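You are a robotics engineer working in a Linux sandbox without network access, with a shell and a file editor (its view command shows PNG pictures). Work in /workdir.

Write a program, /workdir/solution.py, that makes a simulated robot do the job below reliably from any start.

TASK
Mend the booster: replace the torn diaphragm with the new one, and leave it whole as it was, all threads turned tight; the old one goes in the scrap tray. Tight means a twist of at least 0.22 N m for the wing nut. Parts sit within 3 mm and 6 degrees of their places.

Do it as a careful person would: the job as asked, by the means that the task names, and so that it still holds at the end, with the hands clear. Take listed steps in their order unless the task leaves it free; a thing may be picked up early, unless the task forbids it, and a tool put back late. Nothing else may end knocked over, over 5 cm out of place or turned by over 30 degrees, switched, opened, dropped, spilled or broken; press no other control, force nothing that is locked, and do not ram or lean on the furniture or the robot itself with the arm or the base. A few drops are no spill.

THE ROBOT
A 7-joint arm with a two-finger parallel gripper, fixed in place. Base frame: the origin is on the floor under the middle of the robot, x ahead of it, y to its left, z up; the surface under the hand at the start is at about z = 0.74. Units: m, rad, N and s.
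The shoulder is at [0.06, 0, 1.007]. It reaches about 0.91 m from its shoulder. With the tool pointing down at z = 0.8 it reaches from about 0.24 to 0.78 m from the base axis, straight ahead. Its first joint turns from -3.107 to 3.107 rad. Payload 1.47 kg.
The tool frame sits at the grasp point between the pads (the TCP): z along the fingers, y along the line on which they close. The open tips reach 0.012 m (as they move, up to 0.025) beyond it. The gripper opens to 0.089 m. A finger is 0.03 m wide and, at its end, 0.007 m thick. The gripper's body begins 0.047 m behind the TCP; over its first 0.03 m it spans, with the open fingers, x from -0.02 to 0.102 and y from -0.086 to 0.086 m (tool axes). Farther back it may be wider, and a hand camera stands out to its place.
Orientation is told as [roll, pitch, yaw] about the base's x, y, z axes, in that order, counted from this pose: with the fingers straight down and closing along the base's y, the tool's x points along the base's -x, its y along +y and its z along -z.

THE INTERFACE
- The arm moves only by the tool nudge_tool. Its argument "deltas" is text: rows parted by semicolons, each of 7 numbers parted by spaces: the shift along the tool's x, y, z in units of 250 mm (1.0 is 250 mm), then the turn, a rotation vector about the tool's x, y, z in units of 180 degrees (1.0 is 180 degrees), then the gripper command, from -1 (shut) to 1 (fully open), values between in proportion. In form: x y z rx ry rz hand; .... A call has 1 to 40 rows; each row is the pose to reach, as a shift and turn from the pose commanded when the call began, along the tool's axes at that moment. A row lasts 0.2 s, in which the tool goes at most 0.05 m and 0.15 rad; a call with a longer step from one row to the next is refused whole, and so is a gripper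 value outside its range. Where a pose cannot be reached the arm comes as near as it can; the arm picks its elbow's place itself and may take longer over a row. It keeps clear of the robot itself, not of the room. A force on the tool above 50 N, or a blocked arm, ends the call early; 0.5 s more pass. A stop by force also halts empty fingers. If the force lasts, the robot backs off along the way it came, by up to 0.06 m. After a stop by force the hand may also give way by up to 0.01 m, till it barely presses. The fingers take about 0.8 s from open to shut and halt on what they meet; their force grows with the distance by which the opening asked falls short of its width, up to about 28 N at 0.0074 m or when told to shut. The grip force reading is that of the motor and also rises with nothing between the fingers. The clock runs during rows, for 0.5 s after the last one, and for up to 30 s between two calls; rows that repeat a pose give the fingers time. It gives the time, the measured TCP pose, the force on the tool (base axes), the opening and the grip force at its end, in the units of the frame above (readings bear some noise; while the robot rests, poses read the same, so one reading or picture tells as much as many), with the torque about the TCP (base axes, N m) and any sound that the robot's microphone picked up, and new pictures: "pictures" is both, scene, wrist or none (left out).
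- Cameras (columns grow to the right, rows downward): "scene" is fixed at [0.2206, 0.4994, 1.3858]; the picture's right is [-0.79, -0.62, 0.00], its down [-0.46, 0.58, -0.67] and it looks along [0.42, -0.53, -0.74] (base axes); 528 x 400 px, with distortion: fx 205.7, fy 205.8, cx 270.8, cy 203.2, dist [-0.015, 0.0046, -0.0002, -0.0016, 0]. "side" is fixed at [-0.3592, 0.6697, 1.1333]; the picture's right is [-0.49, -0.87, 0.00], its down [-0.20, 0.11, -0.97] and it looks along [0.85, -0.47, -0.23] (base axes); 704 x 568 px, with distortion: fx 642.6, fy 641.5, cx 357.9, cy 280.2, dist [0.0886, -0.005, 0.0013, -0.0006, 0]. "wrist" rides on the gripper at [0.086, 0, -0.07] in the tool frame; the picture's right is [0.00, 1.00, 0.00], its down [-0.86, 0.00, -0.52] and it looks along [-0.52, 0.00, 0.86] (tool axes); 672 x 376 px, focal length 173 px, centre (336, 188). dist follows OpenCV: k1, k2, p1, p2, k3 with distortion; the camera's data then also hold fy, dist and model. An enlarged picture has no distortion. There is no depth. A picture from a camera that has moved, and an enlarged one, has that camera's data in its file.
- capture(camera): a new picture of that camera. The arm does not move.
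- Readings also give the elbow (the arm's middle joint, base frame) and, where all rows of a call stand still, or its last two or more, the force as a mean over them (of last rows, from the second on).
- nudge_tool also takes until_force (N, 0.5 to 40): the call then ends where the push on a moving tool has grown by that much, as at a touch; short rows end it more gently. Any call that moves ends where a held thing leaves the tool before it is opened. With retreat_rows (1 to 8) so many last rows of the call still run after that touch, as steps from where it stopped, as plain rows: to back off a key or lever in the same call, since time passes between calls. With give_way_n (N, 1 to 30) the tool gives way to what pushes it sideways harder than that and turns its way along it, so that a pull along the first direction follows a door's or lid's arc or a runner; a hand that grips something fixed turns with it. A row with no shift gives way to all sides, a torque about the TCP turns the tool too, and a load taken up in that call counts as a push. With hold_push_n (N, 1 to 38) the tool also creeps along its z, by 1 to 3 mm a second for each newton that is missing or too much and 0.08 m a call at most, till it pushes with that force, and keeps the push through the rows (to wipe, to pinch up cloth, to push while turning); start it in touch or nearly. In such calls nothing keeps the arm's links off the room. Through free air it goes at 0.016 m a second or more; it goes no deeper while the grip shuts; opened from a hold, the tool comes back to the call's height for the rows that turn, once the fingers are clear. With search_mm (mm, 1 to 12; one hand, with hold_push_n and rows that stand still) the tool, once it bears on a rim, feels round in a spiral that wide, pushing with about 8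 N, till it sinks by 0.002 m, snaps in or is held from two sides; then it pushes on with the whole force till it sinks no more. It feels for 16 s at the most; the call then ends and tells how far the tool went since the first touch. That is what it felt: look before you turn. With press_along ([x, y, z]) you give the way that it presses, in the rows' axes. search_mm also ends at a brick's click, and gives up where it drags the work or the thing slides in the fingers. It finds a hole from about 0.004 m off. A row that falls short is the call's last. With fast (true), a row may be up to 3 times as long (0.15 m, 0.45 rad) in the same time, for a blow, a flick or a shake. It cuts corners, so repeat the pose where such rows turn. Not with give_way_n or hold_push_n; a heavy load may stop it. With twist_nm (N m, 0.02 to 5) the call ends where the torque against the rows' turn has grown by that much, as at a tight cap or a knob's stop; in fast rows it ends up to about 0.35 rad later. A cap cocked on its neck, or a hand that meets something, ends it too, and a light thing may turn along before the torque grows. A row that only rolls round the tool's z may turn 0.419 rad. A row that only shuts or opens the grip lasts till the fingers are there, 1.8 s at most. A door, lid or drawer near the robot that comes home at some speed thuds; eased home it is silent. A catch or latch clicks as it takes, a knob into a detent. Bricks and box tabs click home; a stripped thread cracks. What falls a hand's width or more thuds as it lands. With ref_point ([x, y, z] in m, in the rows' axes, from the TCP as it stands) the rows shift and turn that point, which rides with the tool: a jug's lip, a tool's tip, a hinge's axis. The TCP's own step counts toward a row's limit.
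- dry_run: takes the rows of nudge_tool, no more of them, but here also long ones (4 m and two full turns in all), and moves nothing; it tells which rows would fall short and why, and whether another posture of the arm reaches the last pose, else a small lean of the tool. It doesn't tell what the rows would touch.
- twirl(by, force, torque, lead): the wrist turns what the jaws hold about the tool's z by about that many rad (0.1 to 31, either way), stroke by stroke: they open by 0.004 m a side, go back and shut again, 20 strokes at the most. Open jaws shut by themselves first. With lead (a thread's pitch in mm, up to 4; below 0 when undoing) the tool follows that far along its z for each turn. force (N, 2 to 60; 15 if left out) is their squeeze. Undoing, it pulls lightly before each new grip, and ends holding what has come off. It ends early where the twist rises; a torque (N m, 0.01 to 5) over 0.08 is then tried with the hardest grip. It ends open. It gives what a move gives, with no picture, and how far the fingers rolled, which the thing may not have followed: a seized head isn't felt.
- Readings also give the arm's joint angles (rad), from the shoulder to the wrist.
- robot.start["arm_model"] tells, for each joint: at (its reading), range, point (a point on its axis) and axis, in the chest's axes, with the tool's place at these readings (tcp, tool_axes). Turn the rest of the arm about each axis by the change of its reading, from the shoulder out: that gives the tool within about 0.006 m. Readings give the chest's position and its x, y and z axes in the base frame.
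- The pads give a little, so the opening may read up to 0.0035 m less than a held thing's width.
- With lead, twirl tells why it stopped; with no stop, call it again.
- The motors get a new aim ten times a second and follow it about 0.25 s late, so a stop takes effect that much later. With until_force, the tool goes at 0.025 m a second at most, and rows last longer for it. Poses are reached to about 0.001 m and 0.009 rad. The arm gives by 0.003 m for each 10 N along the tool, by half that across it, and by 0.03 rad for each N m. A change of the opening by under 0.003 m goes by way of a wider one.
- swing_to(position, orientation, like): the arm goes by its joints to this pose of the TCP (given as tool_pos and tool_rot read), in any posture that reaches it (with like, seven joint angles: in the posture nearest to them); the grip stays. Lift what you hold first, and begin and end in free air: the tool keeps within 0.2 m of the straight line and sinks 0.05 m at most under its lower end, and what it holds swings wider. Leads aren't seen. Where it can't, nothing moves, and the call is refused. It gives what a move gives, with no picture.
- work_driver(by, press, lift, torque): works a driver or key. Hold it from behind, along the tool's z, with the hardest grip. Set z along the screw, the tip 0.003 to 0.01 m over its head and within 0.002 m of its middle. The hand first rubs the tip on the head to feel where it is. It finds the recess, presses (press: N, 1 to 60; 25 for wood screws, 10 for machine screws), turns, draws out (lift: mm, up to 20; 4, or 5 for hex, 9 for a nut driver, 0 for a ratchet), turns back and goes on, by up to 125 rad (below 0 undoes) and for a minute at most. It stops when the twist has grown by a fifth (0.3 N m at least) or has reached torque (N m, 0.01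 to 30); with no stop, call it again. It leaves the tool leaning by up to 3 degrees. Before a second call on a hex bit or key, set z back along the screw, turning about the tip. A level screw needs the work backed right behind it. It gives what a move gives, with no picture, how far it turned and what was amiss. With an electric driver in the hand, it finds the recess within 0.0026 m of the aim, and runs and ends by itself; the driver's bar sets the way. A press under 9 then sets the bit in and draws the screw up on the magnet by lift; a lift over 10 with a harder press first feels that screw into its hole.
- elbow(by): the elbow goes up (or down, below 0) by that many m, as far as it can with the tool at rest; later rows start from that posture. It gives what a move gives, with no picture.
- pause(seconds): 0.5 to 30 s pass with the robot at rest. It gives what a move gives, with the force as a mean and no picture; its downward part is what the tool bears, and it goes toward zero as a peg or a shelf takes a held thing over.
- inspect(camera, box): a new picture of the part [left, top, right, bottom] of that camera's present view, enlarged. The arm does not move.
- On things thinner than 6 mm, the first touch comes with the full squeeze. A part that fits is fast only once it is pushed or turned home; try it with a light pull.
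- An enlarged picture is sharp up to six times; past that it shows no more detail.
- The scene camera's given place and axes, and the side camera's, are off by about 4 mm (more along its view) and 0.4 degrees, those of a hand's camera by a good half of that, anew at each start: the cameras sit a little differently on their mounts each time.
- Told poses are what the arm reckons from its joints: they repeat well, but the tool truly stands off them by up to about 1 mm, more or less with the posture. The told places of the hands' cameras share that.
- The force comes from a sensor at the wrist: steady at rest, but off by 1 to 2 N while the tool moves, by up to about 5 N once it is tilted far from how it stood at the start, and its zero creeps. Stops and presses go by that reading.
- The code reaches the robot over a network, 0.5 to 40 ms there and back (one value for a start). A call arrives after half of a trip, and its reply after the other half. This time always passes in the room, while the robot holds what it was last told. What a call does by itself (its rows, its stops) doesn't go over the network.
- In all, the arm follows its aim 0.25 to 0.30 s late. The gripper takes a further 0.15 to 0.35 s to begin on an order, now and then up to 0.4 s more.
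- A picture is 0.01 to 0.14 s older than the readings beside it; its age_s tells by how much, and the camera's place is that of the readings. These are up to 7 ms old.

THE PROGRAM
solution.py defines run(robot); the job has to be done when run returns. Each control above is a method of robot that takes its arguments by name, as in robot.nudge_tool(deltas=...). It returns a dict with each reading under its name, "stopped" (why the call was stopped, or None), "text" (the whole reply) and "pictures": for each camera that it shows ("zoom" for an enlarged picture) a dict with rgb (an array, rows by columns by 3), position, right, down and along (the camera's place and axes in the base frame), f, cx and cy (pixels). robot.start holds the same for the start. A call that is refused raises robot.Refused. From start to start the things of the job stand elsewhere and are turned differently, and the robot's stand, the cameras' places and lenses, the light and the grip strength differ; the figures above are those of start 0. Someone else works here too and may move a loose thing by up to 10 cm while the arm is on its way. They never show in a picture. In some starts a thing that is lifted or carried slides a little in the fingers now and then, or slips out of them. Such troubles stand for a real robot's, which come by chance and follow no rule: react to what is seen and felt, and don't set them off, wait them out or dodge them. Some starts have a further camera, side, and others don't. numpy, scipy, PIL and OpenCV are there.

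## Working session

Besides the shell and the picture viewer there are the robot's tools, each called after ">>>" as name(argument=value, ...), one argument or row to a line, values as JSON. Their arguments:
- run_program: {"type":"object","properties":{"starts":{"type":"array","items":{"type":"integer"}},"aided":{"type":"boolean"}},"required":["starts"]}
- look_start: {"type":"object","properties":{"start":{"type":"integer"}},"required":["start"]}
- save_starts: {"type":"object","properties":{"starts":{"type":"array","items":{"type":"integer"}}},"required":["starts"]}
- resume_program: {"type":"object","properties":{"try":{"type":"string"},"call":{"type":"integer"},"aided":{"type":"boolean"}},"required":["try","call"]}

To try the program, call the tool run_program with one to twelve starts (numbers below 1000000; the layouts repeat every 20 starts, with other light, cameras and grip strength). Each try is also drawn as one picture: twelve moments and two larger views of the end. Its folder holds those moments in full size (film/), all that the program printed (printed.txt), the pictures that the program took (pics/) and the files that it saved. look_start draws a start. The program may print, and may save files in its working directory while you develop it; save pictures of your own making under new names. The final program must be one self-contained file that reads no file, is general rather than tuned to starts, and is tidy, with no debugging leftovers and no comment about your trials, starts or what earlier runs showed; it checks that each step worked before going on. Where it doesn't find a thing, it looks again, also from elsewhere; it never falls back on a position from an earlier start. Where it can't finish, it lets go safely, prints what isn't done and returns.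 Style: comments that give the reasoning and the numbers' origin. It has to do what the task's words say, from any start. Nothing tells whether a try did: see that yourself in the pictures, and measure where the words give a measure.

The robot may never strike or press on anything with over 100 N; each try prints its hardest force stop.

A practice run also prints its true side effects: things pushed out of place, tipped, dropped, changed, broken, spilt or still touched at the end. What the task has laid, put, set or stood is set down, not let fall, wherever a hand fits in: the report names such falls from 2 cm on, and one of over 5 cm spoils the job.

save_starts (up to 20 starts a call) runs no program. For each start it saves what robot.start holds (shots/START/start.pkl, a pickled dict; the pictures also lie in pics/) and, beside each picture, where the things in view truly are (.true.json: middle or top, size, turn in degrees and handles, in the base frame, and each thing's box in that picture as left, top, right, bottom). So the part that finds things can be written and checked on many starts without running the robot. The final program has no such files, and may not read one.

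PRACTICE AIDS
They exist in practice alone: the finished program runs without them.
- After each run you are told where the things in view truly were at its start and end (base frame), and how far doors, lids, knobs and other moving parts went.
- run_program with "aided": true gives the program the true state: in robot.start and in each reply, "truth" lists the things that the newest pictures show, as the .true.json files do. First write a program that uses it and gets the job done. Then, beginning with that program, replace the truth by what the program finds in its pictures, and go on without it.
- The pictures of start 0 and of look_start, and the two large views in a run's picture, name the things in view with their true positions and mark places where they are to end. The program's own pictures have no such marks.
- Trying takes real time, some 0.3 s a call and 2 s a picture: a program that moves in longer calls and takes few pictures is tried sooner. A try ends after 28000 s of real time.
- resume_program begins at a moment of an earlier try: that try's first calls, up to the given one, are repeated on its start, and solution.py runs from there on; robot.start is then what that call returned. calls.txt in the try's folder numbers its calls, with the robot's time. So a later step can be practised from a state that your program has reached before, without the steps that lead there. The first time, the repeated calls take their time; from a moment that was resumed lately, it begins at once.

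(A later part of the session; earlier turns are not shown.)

```bash
cd /workdir; cat src/a_geometry.py src/b_models.py
```

```text
import contextlib
import copy
import functools
import itertools

import cv2
import numpy as np
from scipy.spatial import ConvexHull
from scipy.spatial.transform import Rotation

MM = 0.001
DEG = np.pi / 180


# --------------------------------------------------------------------------------------
# Poses are 4 x 4 matrices.
# --------------------------------------------------------------------------------------

def pose(x=0.0, y=0.0, z=0.0, yaw=0.0):
    c, s = np.cos(yaw), np.sin(yaw)
    return np.array([[c, -s, 0, x], [s, c, 0, y], [0, 0, 1, z], [0, 0, 0, 1.0]])


def step(six):
    """The pose of a shift and a rotation vector; many of them give many poses."""
    six = np.asarray(six, float)
    out = np.zeros(six.shape[:-1] + (4, 4))
    out[..., :3, :3] = Rotation.from_rotvec(six[..., 3:]).as_matrix()
    out[..., :3, 3] = six[..., :3]
    out[..., 3, 3] = 1
    return out


def unstep(T):
    return np.r_[T[:3, 3], Rotation.from_matrix(T[:3, :3]).as_rotvec()]


def inv(T):
    return np.linalg.inv(T)


def apply(T, points):
    return np.asarray(points) @ T[:3, :3].T + T[:3, 3]


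def raised(T, by):
    return pose(z=by) @ T


def at_height(T, z):
    return raised(T, z - T[2, 3])


def yaw_of(T):
    return np.arctan2(T[1, 0], T[0, 0])


def tilt_of(T):
    return np.arccos(np.clip(T[2, 2], -1, 1))


def level(T):
    """The upright pose nearest to T."""
    return pose(*T[:3, 3], np.arctan2(T[1, 0] - T[0, 1], T[0, 0] + T[1, 1]))


def gap(A, B):
    """How far apart two poses are, seen from above."""
    return float(np.hypot(*(A[:2, 3] - B[:2, 3])))


def wrap(angle, period=2 * np.pi):
    return (angle + period / 2) % period - period / 2


def grid(*axes):
    return np.stack(np.meshgrid(*axes, indexing="ij"), -1).reshape(-1, len(axes))


def span(half, pitch):
    n = int(round(half / pitch))
    return np.arange(-n, n + 1) * pitch


# --------------------------------------------------------------------------------------
# Shapes serve both to fit outlines to pictures and to keep the hand clear of things.
# --------------------------------------------------------------------------------------

def ring(r, z, x=0.0, y=0.0):
    n = 4 * int(np.clip(r, 4, 12))
    a = np.arange(n) * 2 * np.pi / n
    return np.c_[x + r * np.cos(a), y + r * np.sin(a), np.full(n, float(z))]


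def lathe(*profile, x=0.0, y=0.0):
    """A round solid from its (radius, height) pairs."""
    return np.vstack([ring(r, z, x, y) for r, z in profile])


def block(xs, ys, zs):
    return grid(xs, ys, zs).astype(float)


def rounded(half_x, half_y, r, z):
    """The outline of a rectangle with round corners."""
    a = np.radians([q + k for q in (0, 90, 180, 270) for k in (1, 22, 45, 68, 89)])
    x, y = np.cos(a), np.sin(a)
    return np.c_[np.sign(x) * (half_x - r) + r * x, np.sign(y) * (half_y - r) + r * y, np.full(len(a), float(z))]


def both(*clouds):
    """Each cloud of points, and the same half a turn round."""
    return [c * s for c in clouds for s in ([1, 1, 1], [-1, -1, 1])]


class Shape:
    """Convex solids (point clouds) with closed lines and coloured spots on them, all given in mm."""

    def __init__(self, solids, lines=(), tints=None, contrast=1.0, pitch=1.5):
        self.solids, self.lines, self.contrast = list(solids), list(lines), contrast
        self.tints = {name: np.asarray(spots, float) for name, spots in (tints or {}).items()}
        self.corners = np.vstack(self.solids) * MM
        self.radius = np.hypot(*self.corners[:, :2].T).max()
        self.planes, edges = [], []
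        for cloud in self.solids:
            hull = ConvexHull(cloud)
            normals = hull.equations[:, :3]
            self.planes.append(np.unique(np.round(hull.equations * [1, 1, 1, MM], 7), axis=0))
            for i, k in itertools.product(range(len(normals)), range(3)):
                j = hull.neighbors[i, k]
                if j > i and normals[i] @ normals[j] < 0.9999:
                    edges.append((*cloud[np.delete(hull.simplices[i], k)], normals[i], normals[j]))
        for line in self.lines:
            edges += [(a, b, np.zeros(3), np.zeros(3)) for a, b in zip(line, np.roll(line, 1, 0))]
        rows = []
        for a, b, left, right in edges:
            length = np.linalg.norm(b - a)
            n = max(1, int(round(length / pitch)))
            rows += [np.r_[(a + (b - a) * (k + 0.5) / n) * MM, (b - a) / n * MM, left, right] for k in range(n)]
        rows = np.array(rows)
        # An edge shows only where no other solid lies against it or covers it.
        at, out = rows[:, :3], 0.3 * MM
        beside = [at + out * (a - 0.3 * b) for a, b in ((rows[:, 6:9], rows[:, 9:]), (rows[:, 9:], rows[:, 6:9]))]
        covered = np.minimum(*map(self.distance, beside)) < -0.01 * MM
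        rows = rows[~covered & (self.distance(at) > -0.2 * MM)]
        self.points, self.runs, self.left, self.right = np.split(rows, 4, axis=1)

    def seen_from(self, T):
        """The same shape in other axes, in which its pose is T."""
        moved, turn = copy.copy(self), T[:3, :3].T
        moved.corners, moved.points = apply(T, self.corners), apply(T, self.points)
        moved.runs, moved.left, moved.right = self.runs @ turn, self.left @ turn, self.right @ turn
        moved.planes = [p @ inv(T) for p in self.planes]
        moved.tints = {name: apply(T, spots * MM) / MM for name, spots in self.tints.items()}
        return moved

    def distance(self, points):
        """A lower bound of the distance from each point to the shape; below 0 inside."""
        return np.min([(points @ p[:, :3].T + p[:, 3]).max(1) for p in self.planes], axis=0)

    def hides(self, points, eye, skin=0.15 * MM):
        """Which points the shape, less a thin skin, hides from the eye."""
        hidden = np.zeros(len(points), bool)
        for p in self.planes:
            start = points @ p[:, :3].T + p[:, 3] + skin
            rate = (eye - points) @ p[:, :3].T + 1e-12
            cross = -start / rate
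            enter = np.where(rate < 0, cross, 0).max(1).clip(0, None)
            leave = np.where(rate > 0, cross, 1).min(1).clip(None, 1)
            hidden |= enter < leave
        return hidden

    def outline(self, eye):
        """Which edge points show from the eye: silhouettes, folds of over 35 degrees, and lines."""
        ray = eye - self.points
        left, right = (ray * self.left).sum(1), (ray * self.right).sum(1)
        fold = (self.left * self.right).sum(1) < np.cos(35 * DEG)
        shown = np.flatnonzero((left * right < 0) | (fold & (left >= 0) & (right >= 0)))
        return shown[~self.hides(self.points[shown], eye)]
# --------------------------------------------------------------------------------------
# The things and the hand. Sizes (mm) were measured by fitting outlines to close pictures
# taken from several sides. Each thing's origin is the middle of its underside, and its
# x runs along the line of the studs.
# --------------------------------------------------------------------------------------

STUD = 36          # the studs stand this far to either side of the pump's axis
STUD_TOP = 158.8
PISTONS = np.array([(13 * np.cos(a), 13 * np.sin(a)) for a in np.radians([90, 210, 330])])


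def lugs(low, high):
    return both(lathe((8.5, low), (8.5, high), x=STUD), block((22, STUD), (-7, 7), (low, high)))


def barb(*profile):
    return lathe(*profile)[:, [0, 2, 1]] + [0, 0, 9.7]


def diaphragm(colour, contrast):
    on, between = np.c_[PISTONS, [18] * 3], np.c_[-1.3 * PISTONS, [18] * 3]
    return Shape([lathe((26, 6.4), (26, 16.6), (25, 17.5), (23, 18)), lathe((16, 0), (16, 6.4))],
                 [ring(6.55, 18, x, y) for x, y in PISTONS], {colour: on, "light": on, "dark": between}, contrast)


def joined(*placed, **looks):
    """One shape from (shape, x, z) triples."""
    return Shape([solid + [x, 0, z] for shape, x, z in placed for solid in shape.solids],
                 [line + [x, 0, z] for shape, x, z in placed for line in shape.lines], **looks)


BODY = Shape([block((-69.8, 69.8), (-54.8, 54.8), (0, 5.7)), lathe((28.5, 5.7), (28.5, 78.5))]
             + both(*(lathe((7.2, 5.7), (7.2, 7.7), x=57, y=y) for y in (-42, 42)),
                    block((26, 44.7), (-9, 9), (62.8, 75)),
                    lathe((3, 75), (3, STUD_TOP - 1.3), (2, STUD_TOP), x=STUD)),
             [ring(17.1, 78.5)], pitch=2.5)

NEW_DIAPHRAGM = diaphragm("white", contrast=1.0)     # white pistons on black
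OLD_DIAPHRAGM = diaphragm("ochre", contrast=0.15)    # ochre pistons on brown

VALVES = [(x, y, 14) for x in (-13, 13) for y in (-9, 9)]
PLATE = Shape([lathe((26, 0), (26, 14))] + lugs(3, 11),
              both(ring(3.65, 11, STUD)) + [ring(r, 14) for r in (5.55, 22.1, 23.6)]
              + [ring(5.55, z, x, y) for x, y, z in VALVES], tints={"red": VALVES})

HEAD = Shape([lathe((26, 0), (26, 15.7), (23.5, 18.2), (19, 20.9), (14, 22)), lathe((14, 16), (14, 31.8))]
             + lugs(0.6, 8.6) + both(barb((7.6, 22), (7.6, 33.5)), barb((5.7, 33.5), (5.7, 39), (4.3, 46))),
             both(ring(3.65, 8.6, STUD)),
             tints={"red": [(0, y, 12) for y in (31, 36, 41)], "blue": [(0, -y, 12) for y in (31, 36, 41)]})

BAR = Shape([block((-46.9, 46.9), (-9.9, 9.9), (0, 10))], both(ring(3.85, 10, STUD)))

WING = np.array([(x, y, z) for y in (-1.8, 1.8)
                 for x, z in ((6, 2), (11, 3), (18, 12), (17.4, 20.3), (13.4, 21.3), (6.8, 11.4))])
NUT = Shape([lathe((7.55, 0), (7.55, 10.3), (6.95, 11.4))] + both(WING), [ring(3.4, 11.4)], pitch=1.0)

# Of the smooth tray only the silhouette shows; its walls matter to the fingers alone.
TRAY = Shape(both(block((-64, 64), (47.5, 50.5), (0, 24)), block((62.5, 66), (-49, 49), (0, 24)))
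             + [block((-63, 63), (-48, 48), (0, 4))], pitch=3)
TRAY_OUTLINE = Shape([np.vstack([rounded(66.5 - inset, 51 - inset, 12.5 - inset, z)
                                 for inset, z in ((2, 0), (0, 21), (0.6, 22.5), (1.8, 23.3), (3, 23.5))])],
                     pitch=3, tints={"red": np.c_[grid((-48, 0, 48), (-34, 34)), [12] * 6]})
TRAY_FLOOR = 4 * MM

# Heights of the parts' undersides over the bench when the pump is whole.
SEATS = {"diaphragm": 72, "plate": 90, "head": 104, "bar": 136, "nut": 146}
WHOLE_PUMP = joined((BODY, 0, 0), (OLD_DIAPHRAGM, 0, SEATS["diaphragm"]), (PLATE, 0, SEATS["plate"]),
                    (HEAD, 0, SEATS["head"]), (BAR, 0, SEATS["bar"]), pitch=2.5,
                    tints={"blue": [(x, y, 6) for x in (-62, -40, 40, 62) for y in (-28, 28)]
                           + [(x, y, 6) for x in (-30, 0, 30) for y in (-47, 47)]})

# The hand's frame is the tool's, turned upright: z points up, the jaws close along y, and
# the camera stands out on the -x side.
FLIP = np.diag([-1.0, 1, -1, 1])
OPEN = 0.0888


def tip_reach(opening):
    """How far the fingertips reach beyond the TCP; the fingers swing on links of 55 mm."""
    def swing(width):
        return np.sqrt(0.055 ** 2 - (width / 2 - 0.0089) ** 2)
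    return 0.012 + swing(opening) - swing(OPEN)


@functools.lru_cache(None)
def hand_shape(opening_mm, whole):
    """The fingers and the palm, which hide things from the camera; if whole, also the rest of the hand."""
    y, tip, share = opening_mm / 2, -tip_reach(opening_mm * MM) / MM, opening_mm * MM / OPEN
    link = np.vstack([block((-14, 14), (y + 3, y + 19), (tip + 38, tip + 52)),
                      block((-14, 14), (52 + 34 * share,), (37 + 28 * share,)), block((-14, 14), (12, 50), (70,))])
    solids = both(block((-15.5, 15.5), (y, y + 6.5), (tip, tip + 40)),
                  block((-10, 10), (y + 6, y + 14), (tip + 9, tip + 45)), link)
    solids.append(np.vstack([block((-22, 22), (-51, 51), (45,)), block((-37, 37), (-51, 51), (150,))]))
    if whole:
        solids += [block((33, 56), (-25, 25), (80, 116)), block((-110, -75), (-13, 13), (63, 96)),
                   block((-85, -37), (-13, 13), (88, 125)), lathe((45, 150), (45, 260))]
    return Shape(solids, pitch=6)
```

```bash
cd /workdir; cat src/c_vision.py src/d_arm.py
```

```text
# --------------------------------------------------------------------------------------
# Vision: outlines of the shapes, fitted to the edges in the hand camera's pictures.
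# --------------------------------------------------------------------------------------

DARK = 20.0        # grey levels added before taking ratios, so that grain in the dark counts little
FAINT = 0.03       # a change of brightness per pixel that is as likely wood grain as an edge
GRAIN = 0.05       # the same for the coarse search, per width of its blur
FINE = 0.6 * MM    # how closely the shapes match the things
# From logarithms of red, green and blue to 0 (not that colour) .. 1. The bench has r - g up to 0.2.
# Old pistons have r - b of 0.32 or more, new ones of 0.12 or less.
TINTS = {"red": lambda r, g, b: (r - g - 0.3) / 0.2, "blue": lambda r, g, b: (b - r - 0.05) / 0.2,
         "ochre": lambda r, g, b: (r - b - 0.18) / 0.1, "white": lambda r, g, b: (b - r + 0.28) / 0.1}


def sample(image, pixels):
    """The image at rows of pixel places; nought outside it."""
    pixels = np.ascontiguousarray(pixels, np.float32)
    parts = np.array_split(pixels, len(pixels) // 30000 + 1)
    return np.concatenate([cv2.remap(image, part, None, cv2.INTER_LINEAR) for part in parts])


class View:
    """One picture of the hand camera, white-balanced, with the hand's pose at the time."""

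    def __init__(self, picture, hand, opening, mount, white):
        self.smooth = cv2.GaussianBlur((picture["rgb"] / white).astype(np.float32), (0, 0), 0.9)
        self.f, self.centre = picture["f"], np.array([picture["cx"], picture["cy"]])
        self.hand, self.camera = hand, hand @ mount
        self.fingers = (hand_shape(round(opening / MM), False), hand)

    def pixels(self, points):
        """Where points, given in the camera's axes, lie in the picture."""
        return self.centre + self.f * points[..., :2] / np.maximum(points[..., 2:], 1e-3)

    def project(self, points):
        return self.pixels(apply(inv(self.camera), points))

    def inside(self, pixels, margin=2):
        return ((pixels >= margin) & (pixels < np.array(self.smooth.shape[1::-1]) - 1 - margin)).all(-1)

    def free_sight(self, points, blockers=()):
        """Which points of the room lie in the picture with neither the hand nor a blocker before them."""
        seen = self.inside(self.project(points))
        for shape, T in (self.fingers, *blockers):
            back = inv(T)
            seen[seen] = ~shape.hides(apply(back, points[seen]), apply(back, self.camera[:3, 3]), skin=-0.3 * MM)
        return seen

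    def outline(self, shape, T, blockers=()):
        shown = shape.outline(apply(inv(T), self.camera[:3, 3]))
        return shown[self.free_sight(apply(T, shape.points[shown]), blockers)]

    def edges_near(self, shape, shown, to_camera, reach):
        """Look across each outline point for the likeliest edge within reach (m).

        Gives the normals, the places found, each point's share of the outline's length,
        how clear its edge is (0 to 1), and the size of a pixel (m)."""
        points = apply(to_camera, shape.points[shown])
        at = self.pixels(points)
        run = self.pixels(apply(to_camera, shape.points[shown] + shape.runs[shown])) - at
        length = np.linalg.norm(run, axis=1) + 1e-9
        along = run / length[:, None]
        normal = along[:, ::-1] * [1, -1]
        pixel = np.median(points[:, 2]) / self.f
        wide = max(reach / pixel, 1.5)
        offsets = span(wide + 1.5, 0.5)
        line = at[:, None] + offsets[:, None] * normal[:, None]
        profile = np.mean([sample(self.smooth, line + k * along[:, None]) for k in (-1.5, 0, 1.5)], axis=0)
        slope = np.linalg.norm(profile[:, 2:] - profile[:, :-2], axis=2)
        contrast = slope / (profile[:, 1:-1].mean(2) + DARK)
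        before, here, after = slope[:, :-2], slope[:, 1:-1], slope[:, 2:]
        clear = contrast[:, 1:-1] ** 2 / (contrast[:, 1:-1] ** 2 + FAINT ** 2) * ((here >= before) & (here > after))
        best = (clear * np.exp(-0.5 * (offsets[2:-2] / (0.7 * wide)) ** 2)).argmax(1)
        a, b, c, clear = (v[np.arange(len(best)), best] for v in (before, here, after, clear))
        offset = offsets[2:-2][best] + np.clip(0.25 * (a - c) / np.minimum(a - 2 * b + c, -1e-6), -0.25, 0.25)
        return normal, at + offset[:, None] * normal, length / length.sum(), clear, pixel

    def directions(self, blur):
        """Each pixel's edge direction as a doubled-angle vector: long at a clear edge, short in clutter."""
        light = np.log(cv2.GaussianBlur(self.smooth, (0, 0), 0.4 * blur) + DARK)
        gx, gy = (cv2.Sobel(light, cv2.CV_32F, *order) * blur / 8 for order in ((1, 0), (0, 1)))
        xx, yy, xy = (cv2.GaussianBlur(v.sum(2), (0, 0), 0.7 * blur) for v in (gx * gx, gy * gy, gx * gy))
        return np.dstack([yy - xx, -2 * xy]) / (xx + yy + GRAIN ** 2)[..., None]

    def tint_match(self, shape, poses):
        """How well (0 to 1) the picture has the shape's colours where each pose puts them."""
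        to_camera = (inv(self.camera) @ poses).astype(np.float32)
        match, light = np.ones(len(poses)), {}
        for name, spots in shape.tints.items():
            at = self.pixels(spots * MM @ to_camera[:, :3, :3].transpose(0, 2, 1) + to_camera[:, None, :3, 3])
            r, g, b = np.log(sample(self.smooth, at) + 5).transpose(2, 0, 1)
            if name in TINTS:
                match = np.minimum(match, np.clip(TINTS[name](r, g, b), 0, 1).mean(1))
            else:
                light[name] = np.median(g, axis=1)
                match *= self.inside(at).all(1)
        if light:
            match = np.minimum(match, np.clip((light["light"] - light["dark"]) / shape.contrast, 0, 1))
        return match

    def scan(self, shape, poses, pitch, blockers=None):
        """Score (-1 to 1) poses that lie about pitch (m) apart by how well the outline runs along edges.

        With blockers, even an empty list, what they and the fingers hide is left out."""
        to_camera = (inv(self.camera) @ poses).astype(np.float32)
        field = self.directions(max(0.6 * pitch * self.f / np.median(to_camera[:, 2, 3]), 1.0))
        # Poses that are seen from about the same side share one outline.
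        eyes = -np.einsum("nji,nj->ni", to_camera[:, :3, :3], to_camera[:, :3, 3])
        sides = np.round(4 * eyes / np.linalg.norm(eyes, axis=1, keepdims=True)) @ [1, 9, 81]
        scores = np.full(len(poses), -1.0)
        for side in np.unique(sides):
            group = np.flatnonzero(sides == side)
            typical = group[np.linalg.norm(eyes[group] - eyes[group].mean(0), axis=1).argmin()]
            shown = shape.outline(eyes[typical]) if blockers is None else self.outline(shape, poses[typical], blockers)
            if len(shown) < 12:
                continue
            length = np.cumsum(np.linalg.norm(shape.runs[shown], axis=1))
            shown = shown[np.searchsorted(length, np.linspace(0, length[-1], 122)[1:-1])]
            points, runs = shape.points[shown].astype(np.float32), shape.runs[shown].astype(np.float32)
            for chunk in np.array_split(group, len(group) // 2000 + 1):
                turn = to_camera[chunk, :3, :3].transpose(0, 2, 1)
                p, t = points @ turn + to_camera[chunk, None, :3, 3], runs @ turn
                dx, dy = (t[..., k] * p[..., 2] - p[..., k] * t[..., 2] for k in (0, 1))
                found = sample(field, self.pixels(p))
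                scores[chunk] = ((found[..., 0] * (dx * dx - dy * dy) + found[..., 1] * 2 * dx * dy)
                                 / (dx * dx + dy * dy + 1e-20)).mean(1)
        return scores

    def candidates(self, shape, poses, pitch, count):
        """The likeliest few of many poses, each at a place of its own."""
        poses = poses[self.inside(self.project(poses[:, :3, 3]))]
        match = self.tint_match(shape, poses) if len(poses) else np.zeros(0)
        poses, match = poses[match > 0.3], match[match > 0.3]
        if not len(poses):
            return []
        return peaks(poses, self.scan(shape, poses, pitch) + 0.3 * match, count, 4 * pitch)

    def locate(self, shape, T, slack, blockers=(), tries=4):
        """The shape's pose within slack of T (along and about its own axes), and how well (0 to 1) it fits."""
        slack = np.array(slack, float)
        lever = np.r_[1, 1, 1, [0.6 * shape.radius] * 3]
        left, guesses = slack * lever, [T]
        for pitch in np.array([3.2, 1.6, 0.8]) * MM:
            if left.max() > 2.5 * pitch or pitch < MM:
                steps = step(grid(*(span(half, pitch) for half in left)) / lever)
                poses = np.concatenate([guess @ steps for guess in guesses])
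                scores = self.scan(shape, poses, pitch, blockers) + 0.2 * self.tint_match(shape, poses)
                guesses = peaks(poses, scores + 1, tries, 2.5 * pitch, lever[3])
                left = np.minimum(left, 1.5 * pitch)

        def refined(guess):
            U, support, _ = fit(shape, [self], guess, np.minimum(slack, 2 * MM / lever), 1.2 * MM, blockers)
            return U, support * min(1.0, 0.3 + 2 * self.tint_match(shape, U[None])[0])

        # The coarse score is blunt along the line of sight, so the fine fit has the last word.
        expected, found = refined(T), max(map(refined, guesses), key=lambda result: result[1], default=(T, 0))
        return found if found[1] > expected[1] + 0.02 else expected


def peaks(poses, scores, count, apart, lever=0.0):
    """The best-scoring few poses that lie well apart; a turn counts as its arc at the lever's end."""
    best, scores = [], scores.copy()
    while len(best) < count and scores.max() > 0:
        best.append(poses[scores.argmax()])
        change = (poses - best[-1])[:, :3] * [0.7 * lever, 0.7 * lever, 0.7 * lever, 1]
        scores[np.linalg.norm(change, axis=(1, 2)) < apart] = 0
    return best


def fit(shape, views, T, slack, reach, blockers=(), mount_slack=(0,) * 6):
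    """Move T till the shape's outline lies on the edges of all views.

    slack says how far T may be off along and about its own axes (0: not at all), reach
    how far off an edge may lie at first. With mount_slack the camera's mount is fitted too.
    Gives the pose, the share of the outline that has an edge, and the mount's correction."""
    slack = np.r_[slack, mount_slack]
    free = np.flatnonzero(slack)
    x = np.zeros(12)

    def to_camera(view, x):
        return inv(view.camera @ step(x[6:])) @ T @ step(x[:6])

    support = 0.0
    for radius in np.r_[np.geomspace(reach, FINE, 4), FINE]:
        found = []
        for view in views:
            shown = view.outline(shape, view.camera @ to_camera(view, x), blockers)
            if len(shown) >= 12:
                found.append((view, shape.points[shown], *view.edges_near(shape, shown, to_camera(view, x), radius)))
        if not found:
            return T, 0.0, np.eye(4)

        def misses(x):
            return np.concatenate([((view.pixels(apply(to_camera(view, x), points)) - edge) * normal).sum(1) * pixel
                                   for view, points, normal, edge, _, _, pixel in found])

        share = np.concatenate([f[4] * f[5] for f in found])
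        pixel = np.concatenate([np.full(len(f[1]), f[6]) for f in found])
        scatter = np.maximum(0.3 * radius, 0.5 * pixel)
        for _ in range(3):
            miss = misses(x)
            slopes = np.stack([(misses(x + 1e-5 * np.eye(12)[k]) - miss) / 1e-5 for k in free], 1)
            # Neighbouring points err alike, so an outline counts as some 40 measures.
            weight = 40 * share / scatter ** 2 / (1 + (miss / scatter) ** 2) ** 2
            prior = slack[free] ** -2.0
            x[free] -= np.linalg.solve(slopes.T @ (slopes * weight[:, None]) + np.diag(prior),
                                       slopes.T @ (weight * miss) + prior * x[free])
        support = float(share @ np.exp(-0.5 * (misses(x) / (1.5 * scatter)) ** 2)) / len(found)
    return T @ step(x[:6]), support, step(x[6:])
# --------------------------------------------------------------------------------------
# The arm.
# --------------------------------------------------------------------------------------

class Trouble(Exception):
    """A step did not work."""


class Arm:
    """Moves the hand. Rows count from the pose last commanded, so that pose is kept, as aim."""

    SHIFT, TURN, ROLL = 0.04, 0.14, 0.40    # per row, a little under the interface's limits
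    TOUCH = 6.0                             # N; the reading is off by up to 2 N in motion
    WRIST_ROOM = 2.6                        # of the last joint's 3.05 rad; wrist_at errs by up to 0.4

    def __init__(self, robot):
        self.robot = robot
        self.note(robot.start)
        self.aim, self.grip = self.pose, OPEN
        self.load = None    # the opening at which a part is being held
        model = robot.start["arm_model"]
        _, shoulder, _, elbow, _, wrist, last = np.array(model["point"])
        self.shoulder = shoulder @ np.array(robot.start["chest axes"]) + robot.start["chest position"]
        self.length = np.linalg.norm(elbow - shoulder) + np.linalg.norm(wrist - elbow)
        flange = -np.array(model["axis"][6])
        self.wrist_up = abs((wrist - model["tcp"]) @ flange)
        self.wrist_back = np.linalg.norm(np.cross(wrist - last, flange))

    def note(self, reply):
        self.pose = pose(*reply["tool_pos"])
        self.pose[:3, :3] = Rotation.from_euler("xyz", reply["tool_rot"]).as_matrix()
        self.force = np.array(reply.get("mean force") or reply["force"])
        self.twist, self.opening = reply["wrist_torque"][2], reply["opening"]
        self.wrist = reply["joint angles"][6]

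    def bearing(self, T):
        return np.arctan2(*(T[:2, 3] - self.shoulder[:2])[::-1])

    def wrist_at(self, T):
        """About where the last joint stands at this pose: at 0 the camera points away from the shoulder."""
        return wrap(self.bearing(T) - yaw_of(level(T)) - np.pi)

    def reaches(self, T):
        flange = apply(T, [0, 0, self.wrist_up]) - self.shoulder
        out = np.hypot(*flange[:2])
        return (out > 0.22 and np.hypot(out - self.wrist_back, flange[2]) < self.length - 2 * MM
                and abs(self.wrist_at(T)) < self.WRIST_ROOM)

    def send(self, rows, **options):
        """Run rows of (pose, opening) in one call; True if nothing stopped it."""
        start, lines, before = self.aim, [], np.zeros(3)
        for T, opening in rows:
            six = unstep(inv(start @ FLIP) @ T @ FLIP)
            angle = np.linalg.norm(six[3:])
            if angle > 2 and six[3:] @ before < 0:    # at half a turn, keep to the way round taken so far
                six[3:] *= 1 - 2 * np.pi / angle
            before = six[3:]
            lines.append(" ".join("%.6f" % v for v in (*six[:3] / 0.25, *six[3:] / np.pi, 2 * opening / OPEN - 1)))
        reply = self.robot.nudge_tool(deltas=";".join(lines), **options)
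        self.note(reply)
        self.aim, self.grip = rows[-1]
        if reply["stopped"]:
            # A guarded move is straight up or down, and its aim stays on that line.
            self.aim = at_height(start, self.pose[2, 3]) if "row's line" in reply["stopped"] else self.pose
        if self.load and self.opening < self.load - 4 * MM:
            self.load = None
            raise Trouble("the part slipped out of the fingers")
        return not reply["stopped"]

    def follow(self, poses, pace=SHIFT, rest=0, **options):
        """Go through the poses in rows of at most pace (m); True if nothing stopped the hand."""
        rows, last = [], self.aim
        for T, longest in zip(poses, np.broadcast_to(pace, len(poses))):
            six = unstep(inv(last) @ T)
            n = int(max(np.linalg.norm(six[:3]) / longest, np.linalg.norm(six[3:]) / self.TURN) + 0.999) or 1
            rows += [(last @ step(six * k / n), self.grip) for k in range(1, n + 1)]
            last = T
        # 21 rows turn by less than half a turn, which a row's rotation vector still tells apart.
        calls = [rows[k:k + 21] for k in range(0, len(rows), 21)] if "until_force" not in options else \
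            [rows[k:k + 38] for k in range(0, len(rows), 38)]
        calls[-1] = calls[-1] + rows[-1:] * rest
        return all(self.send(call, **options) for call in calls)

    def move(self, *poses):
        """Go through the poses in free air."""
        if not self.follow(poses, rest=1):
            raise Trouble("the hand met something on its way")
        # In free air the hand comes within 1.5 mm of its aim; a larger miss means that the aim was misjudged.
        miss = unstep(inv(self.aim) @ self.pose)
        if np.linalg.norm(miss[:3]) > 2.2 * MM or np.linalg.norm(miss[3:]) > 0.015:
            self.aim = self.pose

    def settle(self, target):
        """Reach a pose as well as the joints allow: they stick, and then move by about 1 mm."""
        self.move(target)
        for _ in range(2):
            miss = unstep(inv(self.pose) @ target)
            if np.linalg.norm(miss[:2]) < 0.7 * MM and np.linalg.norm(miss[3:]) < 0.008:
                break
            self.move(self.aim @ step(0.7 * miss))

    def line(self, target, count=12):
        """Even steps from the aim to the target, turning the way for which the wrist has room."""
        here = self.wrist + wrap(self.wrist_at(self.aim) - self.wrist)
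        turn = wrap(self.bearing(target) - self.bearing(self.aim)) - (self.wrist_at(target) - here)
        lean = unstep(pose(yaw=-turn) @ target @ inv(self.aim)) * [0, 0, 0, 1, 1, 1]
        poses = []
        for share in np.arange(1, count + 1) / count:
            poses.append(pose(yaw=share * turn) @ step(share * lean) @ self.aim)
            poses[-1][:3, 3] = (1 - share) * self.aim[:3, 3] + share * target[:3, 3]
        return poses

    def glide(self, z, force=TOUCH):
        """Go straight up or down to a height, on guard; True if the way was free."""
        return self.follow([at_height(self.aim, z)], pace=5 * MM, until_force=force)

    def touch_down(self, z, beyond=9 * MM):
        """Go down to where a touch is due at height z, the last of it slowly; True if something was touched."""
        near = min(z + 3 * MM, self.aim[2, 3])
        return not self.follow([at_height(self.aim, near), at_height(self.aim, z - beyond)],
                               pace=[4 * MM, 1 * MM], until_force=self.TOUCH)

    def feel_in(self):
        """Have the robot feel for the hole that the held part has just missed; True if the part sank in."""
        down = (self.aim @ FLIP)[:3, :3].T @ [0, 0, -1]
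        if not self.send([(self.aim, self.grip)] * 30, hold_push_n=8, search_mm=3.5, press_along=down.tolist()):
            return True
        self.aim = self.pose
        self.move(raised(self.aim, 8 * MM))
        return False

        """Open or shut the fingers; such a row lasts till they are there."""
        if opening > 0:
            self.load = None
        if abs(opening - self.grip) > 0.5 * MM:
            self.send([(self.aim, min(opening, OPEN))] * 3)

    def rolls(self, start, angle, rise, opening):
        """Rows that turn the hand about its own axis (above 0: anticlockwise from above) as it rises."""
        n = int(abs(angle) / self.ROLL) + 1
        return [(raised(start @ pose(yaw=angle * k / n), rise * k / n), opening) for k in range(1, n + 1)]
```

```bash
cd /workdir; cat src/e_bench.py
```

```text
# --------------------------------------------------------------------------------------
# What stands where.
# --------------------------------------------------------------------------------------

SURE = 0.4       # in a close picture, more of a thing's outline than this lies on edges
CERTAIN = 0.6    # and no chance likeness gets as much as this


class Thing:
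    """period: the turn after which it looks the same. width, tips: how wide it is where it is
    gripped, across its y, and how high over its underside the fingertips then end (mm).
    askew: other turns (degrees) and shifts along its x (mm) of that grip, for tight corners."""

    def __init__(self, name, shape, period, width=0, tips=0, askew=(), look=None):
        self.name, self.shape, self.look, self.period = name, shape, look or shape, period
        self.width, self.tips, self.askew = width * MM, tips * MM, askew
        self.pose = None
        self.seat = None    # its place on the pump

    def grasp(self, turn=0.0, shift=0.0):
        """The hand's pose in the thing's axes."""
        return pose(shift, 0, self.tips + tip_reach(self.width), turn)

    def on_pump(self):
        return self.seat is not None and gap(self.pose, self.seat) < 6 * MM

    def seated(self):
        """Whether it sits in its place, well within the task's 3 mm and 6 degrees."""
        return np.linalg.norm((self.pose - self.seat)[:3, 3]) < 2.8 * MM and tilt_of(self.pose) < 4 * DEG


class Bench:
    """A map of the bench round the pump: where bare wood was seen, and where something else."""

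    CELL, COLUMNS, ROWS = 6 * MM, 151, 111

    def __init__(self, pump, shoulder):
        self.origin = pump @ pose(-self.CELL * (self.COLUMNS // 2), -self.CELL * (self.ROWS // 2))
        self.cells = apply(self.origin, grid(range(self.ROWS), range(self.COLUMNS), [0])[:, [1, 0, 2]] * self.CELL)
        self.near = np.linalg.norm(self.cells - pump[:3, 3], axis=1) < 0.2
        self.ahead = np.sign(apply(inv(pump), shoulder)[1])    # the way along the pump's y to the robot
        self.front = self.ahead * apply(inv(pump), self.cells)[:, 1] > 0.1
        self.looks, self.oddness = np.zeros((2, len(self.cells)))
        self.bare, self.taken = np.zeros((2, len(self.cells)), bool)

    def note(self, view, blockers):
        far = np.linalg.norm(self.cells - view.camera[:3, 3], axis=1)
        seen = far < 0.55
        seen[seen] = view.free_sight(self.cells[seen], blockers)
        if (seen & self.near).sum() < 300:
            return
        # Most of what lies near the pump is bench. Its hue, unlike its brightness, outlasts shadows.
        hue = np.diff(np.log(sample(view.smooth, view.project(self.cells)[None])[0] + 5), axis=1)
        wood = np.median(hue[seen & self.near], axis=0)
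        # Grey things have an oddness of 2. The grain's streaks differ most in their share of blue.
        oddness = (np.abs(hue / wood - 1) * [2, 1]).max(1).clip(0, 2.5)
        weight = seen / far ** 2
        self.looks, self.oddness = self.looks + weight, self.oddness + weight * oddness
        odd = self.as_image(self.oddness > 1.1 * self.looks)
        self.bare = (self.looks > 0) & (cv2.morphologyEx(odd, cv2.MORPH_OPEN, np.ones((3, 3))).ravel() == 0)
        # Only what is wide can be tall, and what shows on the robot's side is the floor beyond the edge.
        self.taken = (cv2.morphologyEx(odd, cv2.MORPH_OPEN, np.ones((5, 5))).ravel() > 0) & ~self.front

    def as_image(self, mask):
        return mask.reshape(self.ROWS, self.COLUMNS).astype(np.uint8)

    def depth_in(self, mask, points):
        """How far inside the marked cells each point lies, seen from above."""
        depth = cv2.distanceTransform(self.as_image(mask), cv2.DIST_L2, 3) * self.CELL
        return sample(depth, apply(inv(self.origin), points)[None, :, :2] / self.CELL)[0]

    def headroom(self, points, things):
        """How far the points stay from unknown things, taken to rise as steeply as the leaflet (1.4 in 1)."""
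        unknown = self.taken.copy()
        for thing in things:
            unknown &= np.hypot(*(self.cells - thing.pose[:3, 3])[:, :2].T) > thing.shape.radius + 15 * MM
        depth = self.depth_in(unknown, points) - self.depth_in(~unknown, points)
        return np.maximum((points[:, 2] - self.origin[2, 3]) / 1.4 - depth, -depth).min()


def distance(shape, T, other, U):
    """About how far apart two shapes are; below 0 where they overlap."""
    apart = gap(T, U) - shape.radius - other.radius - 0.3 * np.ptp(shape.corners[:, 2]) * (tilt_of(T) > 0.05)
    if apart > 0.03:
        return apart
    return min(other.distance(apply(inv(U) @ T, shape.points)).min(),
               shape.distance(apply(inv(T) @ U, other.points)).min())


class Scene:
    """Finds things with the hand camera, and takes the hand among them."""

    def __init__(self, robot):
        self.robot, self.arm = robot, Arm(robot)
        self.picture = robot.start["pictures"]["wrist"]
        camera = pose(*self.picture["position"])
        camera[:3, :3] = Rotation.from_matrix(np.array([self.picture[k] for k in ("right", "down", "along")]).T).as_matrix()
        self.mount = inv(self.arm.pose) @ camera
        # The gripper's grey body fills the bottom of every picture and tells the colour cast.
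        grey = np.median(self.picture["rgb"][335:370, 230:440], axis=(0, 1))
        self.white = grey / grey.mean()

        # The fingertips end about 2 mm over whatever the part rests on, or over the head's dome.
        self.body = Thing("pump", BODY, np.pi)
        self.tray = Thing("scrap tray", TRAY, np.pi, look=TRAY_OUTLINE)
        self.old = Thing("torn diaphragm", OLD_DIAPHRAGM, 120 * DEG, 52, 9)
        self.new = Thing("new diaphragm", NEW_DIAPHRAGM, 120 * DEG, 52, 9)
        self.plate = Thing("valve plate", PLATE, np.pi, 52, 2, grid((-40, -20, 20, 40), [0]))
        self.head = Thing("pump head", HEAD, 2 * np.pi, 28, 24, grid((30, 60, 90, 120, 150), [0]))
        self.bar = Thing("clamp bar", BAR, np.pi, 20, 2, grid([0], (-36, -18, 18, 36)))
        self.nuts = [Thing(name + " wing nut", NUT, np.pi, 14.4, 2.5) for name in ("first", "second")]
        self.things = [self.body, self.tray, self.old, self.new, self.plate, self.head, self.bar, *self.nuts]
        self.held = None       # the thing in the hand
        self.in_hand = None    # its pose in the hand's axes
        self.bench = None
        self.wary = False      # after trouble, a fair likeness at the expected place is not enough

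    # ---- moving ----

    def standing(self, *but):
        return [t for t in self.things if t.pose is not None and t is not self.held and t not in but]

    def level_of(self, height_mm=0):
        return self.body.pose[2, 3] + height_mm * MM

    def clearance(self, hand, opening, *but):
        """How far the hand, coming straight down to this pose, stays from everything but those things."""
        shape, others = hand_shape(round(opening / MM), True), self.standing(*but)
        return min(self.bench.headroom(apply(hand, shape.points), self.standing()),
                   *(distance(shape, raised(hand, up), t.shape, t.pose) for t in others for up in (0, 0.03, 0.06)))

    def hang(self, hand):
        """How far the fingertips or the held part reach below the TCP."""
        points = hand_shape(0, False).corners
        if self.held:
            points = np.vstack([points, apply(self.in_hand, self.held.shape.corners)])
        return -(points @ hand[2, :3]).min()

    def aloft(self, hand):
        """The pose, raised if need be to where the hand is free to move about.

        That is 15 mm over the nuts near the pump, and lower where knuckles and camera clear it."""
        free = np.interp(gap(hand, self.body.pose), [0.125, 0.21], [183, 60])
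        return at_height(hand, max(hand[2, 3], self.level_of(free) + self.hang(hand)))

    def travel(self, target, opening=None):
        """Go up, across and down, each in a call of its own lest the lagging arm cut the corners."""
        arm = self.arm
        if gap(arm.aim, target) > 12 * MM or np.linalg.norm(unstep(inv(arm.aim) @ target)[3:]) > 0.2:
            if self.aloft(arm.aim)[2, 3] > arm.aim[2, 3] + MM:
                arm.move(self.aloft(arm.aim))
            if opening is not None:
                arm.grip = opening
            arm.move(*map(self.aloft, arm.line(self.aloft(target))))
        if opening is not None:
            arm.set_grip(opening)
        if np.abs(arm.aim - target).max() > 0.2 * MM:
            arm.move(target)

    def handy_yaws(self, place):
        """The two yaws at which the jaws close across the line of the studs, the easier for the wrist first."""
        yaws = yaw_of(self.body.pose) + np.array([0, np.pi])
        return sorted(yaws, key=lambda yaw: abs(self.arm.wrist_at(pose(*place[:3], yaw))))

    # ---- seeing ----

    def view(self, picture):
        return View(picture, self.arm.pose, self.arm.opening, self.mount, self.white)

    def wide_view(self):
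        return self.view(self.robot.capture(camera="wrist")["pictures"]["wrist"])

    def close_view(self, shape, T, margin):
        """An enlarged picture of a shape and what lies within margin of it."""
        points = apply(T, shape.corners[:, None] + margin * np.vstack([np.eye(3), -np.eye(3)])).reshape(-1, 3)
        points = apply(inv(self.arm.pose @ self.mount), points)
        at = self.picture["f"] * points[:, :2] / np.maximum(points[:, 2:], 0.01) + [self.picture["cx"], self.picture["cy"]]
        size = np.array(self.picture["rgb"].shape[1::-1])
        low, high = np.clip([at.min(0), at.max(0)], 0, size)
        half = size * np.clip(((high - low) / size).max(), 0.2, 1) / 2    # enlarged five times at most
        middle = np.clip((low + high) / 2, half, size - half)
        box = [int(v) for v in np.r_[middle - half, middle + half]]
        return self.view(self.robot.inspect(camera="wrist", box=box)["pictures"]["zoom"])

    def blockers(self, *but):
        placed = [(t.shape, t.pose) for t in self.standing(*but)]
        if self.held and self.held not in but:
            placed.append((self.held.shape, self.arm.pose @ self.in_hand))
        return placed

    def spot(self, thing, T, *slacks):
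        """Look from here for the thing within slack of T; a wider slack must bring a clearly better fit."""
        view = self.close_view(thing.shape, T, max(slacks[-1][:3]) + 3 * MM)
        near = [(shape, U) for shape, U in self.blockers(thing) if gap(T, U) < 0.16]
        best = view.locate(thing.look, T, slacks[0], near)
        for slack in slacks[1:]:
            if best[1] < CERTAIN:
                found = view.locate(thing.look, T, slack, near)
                best = found if found[1] > best[1] + 0.1 else best
        return best

    def measure(self, thing, T, slack):
        """Look from here for the thing within slack of T; if it is there, note its pose."""
        T, support = self.spot(thing, T, slack)
        if support > SURE:
            thing.pose = T
        return support > SURE

    def go_over(self, thing, T):
        """Take the hand to where its camera has a good view of the thing."""
        top = apply(T, thing.shape.corners)[:, 2].max()
        place = np.r_[T[:2, 3], top + 0.04 + self.hang(np.eye(4))]
        hand = self.aloft(pose(*place, self.handy_yaws(place)[0]))
        # What lies at the end of the arm's reach is looked at from a little nearer.
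        inward = np.r_[self.arm.shoulder[:2] - place[:2], 0]
        for share in np.arange(0, 0.2, 0.02):
            if self.arm.reaches(pose(*share * inward) @ hand):
                self.travel(pose(*share * inward) @ hand, None if self.held else OPEN)
                return True
        return False

    def vantages(self):
        """Wide pictures: from here, then from above the pump, before it and to either side."""
        yield self.wide_view()
        for x, y in ((0, 0.04), (0.17, 0.1), (-0.17, 0.1)):
            place = apply(self.body.pose, [x, self.bench.ahead * y, 0.23])
            for yaw in self.handy_yaws(place):
                if self.arm.reaches(pose(*place, yaw)):
                    self.travel(pose(*place, yaw), None if self.held else OPEN)
                    yield self.wide_view()

    def on_bench(self, thing, pitch):
        """Poses at which the thing might lie anywhere about the pump."""
        turns = np.arange(0, thing.period - 0.01, 15 * DEG)
        return self.body.pose @ step(grid(span(0.42, pitch), span(0.28, pitch), [0], [0], [0], turns))

    def sightings(self, thing, view):
        """Where the thing seems to lie in a wide picture, the likeliest place first."""
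        pitch = min(0.15 * thing.shape.radius, 8 * MM)
        found = [view.locate(thing.look, T, [pitch, pitch, 0, 0, 0, 10 * DEG], tries=2)
                 for T in view.candidates(thing.look, self.on_bench(thing, pitch), pitch, 5)]
        return [(T, support) for T, support in sorted(found, key=lambda f: -f[1]) if support > SURE
                and all(t is self.tray or gap(T, t.pose) > 12 * MM and distance(thing.shape, T, t.shape, t.pose) > -8 * MM
                        for t in self.standing(thing))]

    def guesses(self, thing):
        """Where to look closely for the thing, each place with one slack or more."""
        slacks = [[8 * MM, 8 * MM, 0, 0, 0, 15 * DEG]]
        if thing is not self.tray:    # it may lie on the pump's foot or in the tray, or lean on something
            slacks.append([10 * MM, 10 * MM, 7 * MM, 14 * DEG, 14 * DEG, 15 * DEG])
        spin = 3 * DEG if thing in (self.plate, self.head, self.bar) else thing.period / 2
        if thing.pose is not None:
            yield thing.pose, *([[3 * MM, 3 * MM, 0, 0, 0, spin]] if thing.on_pump() else slacks)
        if thing.seat is not None and (thing.pose is None or gap(thing.pose, thing.seat) < 0.08):
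            # What falls from the fingers over its seat can stick anywhere on the way down.
            for z in np.arange(thing.seat[2, 3] + 8 * MM, self.level_of(STUD_TOP + 10), 20 * MM):
                yield at_height(thing.seat, z), [5 * MM, 5 * MM, 10 * MM, 10 * DEG, 14 * DEG, spin]
        for view in self.vantages():
            for T, _ in self.sightings(thing, view)[:2]:
                yield T, *slacks

    def find(self, thing):
        """Measure where the thing is now: where it was last seen, or else anywhere about the pump."""
        last, best = thing.pose, (None, SURE)
        enough = CERTAIN if self.wary or last is None else SURE
        for T, *slacks in self.guesses(thing):
            if self.go_over(thing, T):
                best = max(best, self.spot(thing, T, *slacks), key=lambda found: found[1])
            if best[1] > enough:
                break
            enough = CERTAIN
        thing.pose = best[0]
        if thing.pose is None:
            raise Trouble("the %s is nowhere to be seen" % thing.name)
        if last is not None:
            # Of the turns that look alike, it most likely has the one nearest to its last.
            change = yaw_of(level(thing.pose)) - yaw_of(level(last))
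            thing.pose = thing.pose @ pose(yaw=wrap(change, thing.period) - change)

    # ---- the first look round ----

    def spot_pump(self):
        """Find the pump roughly: in the first picture, or else from places along an arc before the robot."""
        arm, surface = self.arm, 0.74    # the task gives the bench's height roughly
        anywhere = step(grid(np.arange(0, 0.85, 0.008), span(0.8, 0.008), [surface], [0], [0], span(82.5, 15)[1:] * DEG))
        view = self.view(self.picture)
        for bearing in (0.0, 0.8, -0.8, None):
            found = [view.locate(WHOLE_PUMP, T, [12 * MM, 12 * MM, 0, 0, 0, 15 * DEG])
                     for T in view.candidates(WHOLE_PUMP, anywhere, 0.008, 4)]
            yield from (T for T, support in sorted(found, key=lambda f: -f[1])[:2] if support > SURE)
            if bearing is not None:
                place = arm.shoulder[:2] + 0.38 * np.array([np.cos(bearing), np.sin(bearing)])
                arm.move(at_height(arm.aim, surface + 0.38))
                arm.move(*arm.line(pose(*place, surface + 0.38, bearing - 2.0)))
                view = self.wide_view()

    def calibrate(self, rough):
        """Measure the pump and the camera's mount, which is some mm off; gives wide pictures on the way.

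        An error of the mount turns with the hand and the pump does not, so opposite views part the two."""
        arm, close, wide, found = self.arm, [], [], []
        self.body.pose = rough
        easy, other = self.handy_yaws(rough[:3, 3])
        across = arm.bearing(rough) - np.pi
        for yaw, ahead in ((other, 0), (across, 0), (easy, 0.07), (easy, 0)):
            hand = pose(*rough[:2, 3], self.level_of(225), yaw) @ pose(ahead)
            if not arm.reaches(hand):
                continue
            self.travel(hand, OPEN)
            view = self.close_view(WHOLE_PUMP, rough, 8 * MM)
            T, support = view.locate(WHOLE_PUMP, rough, [12 * MM, 12 * MM, 8 * MM, 0, 0, 4 * DEG])
            if support > SURE:
                close.append(view)
                found.append(T)
            elif not close:
                return None
            if not ahead:
                wide.append(self.wide_view())
        if len(close) < 3:
            return None
        # The pump as seen = the pump, less the mount's error; heights stay mixed up till the touch below.
        equations = np.vstack([np.c_[np.eye(3), -view.hand[:3, :2]] for view in close])
        answer = np.linalg.lstsq(equations, np.concatenate([T[:3, 3] for T in found]), rcond=None)[0]
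        pump, self.mount = pose(*answer[:3], yaw_of(found[-1])), pose(*answer[3:]) @ self.mount

        # The shut fingers, turned to pass between the nuts, feel the bar's height.
        self.body.pose = pump
        bar_top = self.level_of(SEATS["nut"]) + tip_reach(0)
        yaw = min(yaw_of(pump) + np.array([-0.5, 0.5]) * np.pi, key=lambda y: abs(arm.wrist_at(pose(*pump[:3, 3], y))))
        self.travel(pose(*pump[:2, 3], bar_top + 0.04, yaw), 0.0)
        if not arm.touch_down(bar_top + 6 * MM, beyond=16 * MM):
            return None
        lift = arm.pose[2, 3] - bar_top
        pump, self.mount = raised(pump, lift), raised(self.mount, lift)
        arm.move(raised(arm.aim, 0.05))

        for view in close + wide:
            view.camera = view.hand @ self.mount
        self.body.pose, support, correction = fit(WHOLE_PUMP, close, pump, [2 * MM, 2 * MM, 0, 0, 0, DEG], 1.5 * MM,
                                                  mount_slack=[2 * MM] * 3 + [0.3 * DEG] * 3)
        self.mount = self.mount @ correction
        for view in close + wide:
            view.camera = view.hand @ self.mount
        # The pump's y is to point along the head's red barb.
        heads = np.array([self.body.pose @ pose(z=SEATS["head"] * MM, yaw=yaw) for yaw in (0, np.pi)])
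        self.body.pose = self.body.pose @ pose(yaw=np.pi * sum(v.tint_match(HEAD, heads) for v in close).argmax())
        return wide if support > SURE else None

    def survey(self):
        """Find the pump, the tray and the new diaphragm, and map the bench."""
        told_mount = self.mount
        for rough in self.spot_pump():
            self.mount = told_mount
            views = self.calibrate(rough)
            if views:
                break
        else:
            self.body.pose = None
            raise Trouble("the pump is nowhere to be seen")
        for thing, seat in ((self.old, "diaphragm"), (self.plate, "plate"), (self.head, "head"), (self.bar, "bar")):
            thing.pose = thing.seat = self.body.pose @ pose(z=SEATS[seat] * MM)
        for nut, side in zip(self.nuts, (-1, 1)):
            nut.pose = nut.seat = self.body.pose @ pose(side * STUD * MM, 0, SEATS["nut"] * MM)
        self.bench = Bench(self.body.pose, self.arm.shoulder)
        for thing in (self.tray, self.new):
            found = [f for view in views for f in self.sightings(thing, view)]
            if found:
                thing.pose = max(found, key=lambda f: f[1])[0]
            else:
                self.find(thing)
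        self.new.seat = self.old.seat
        for view in views:
            self.bench.note(view, self.blockers())
```

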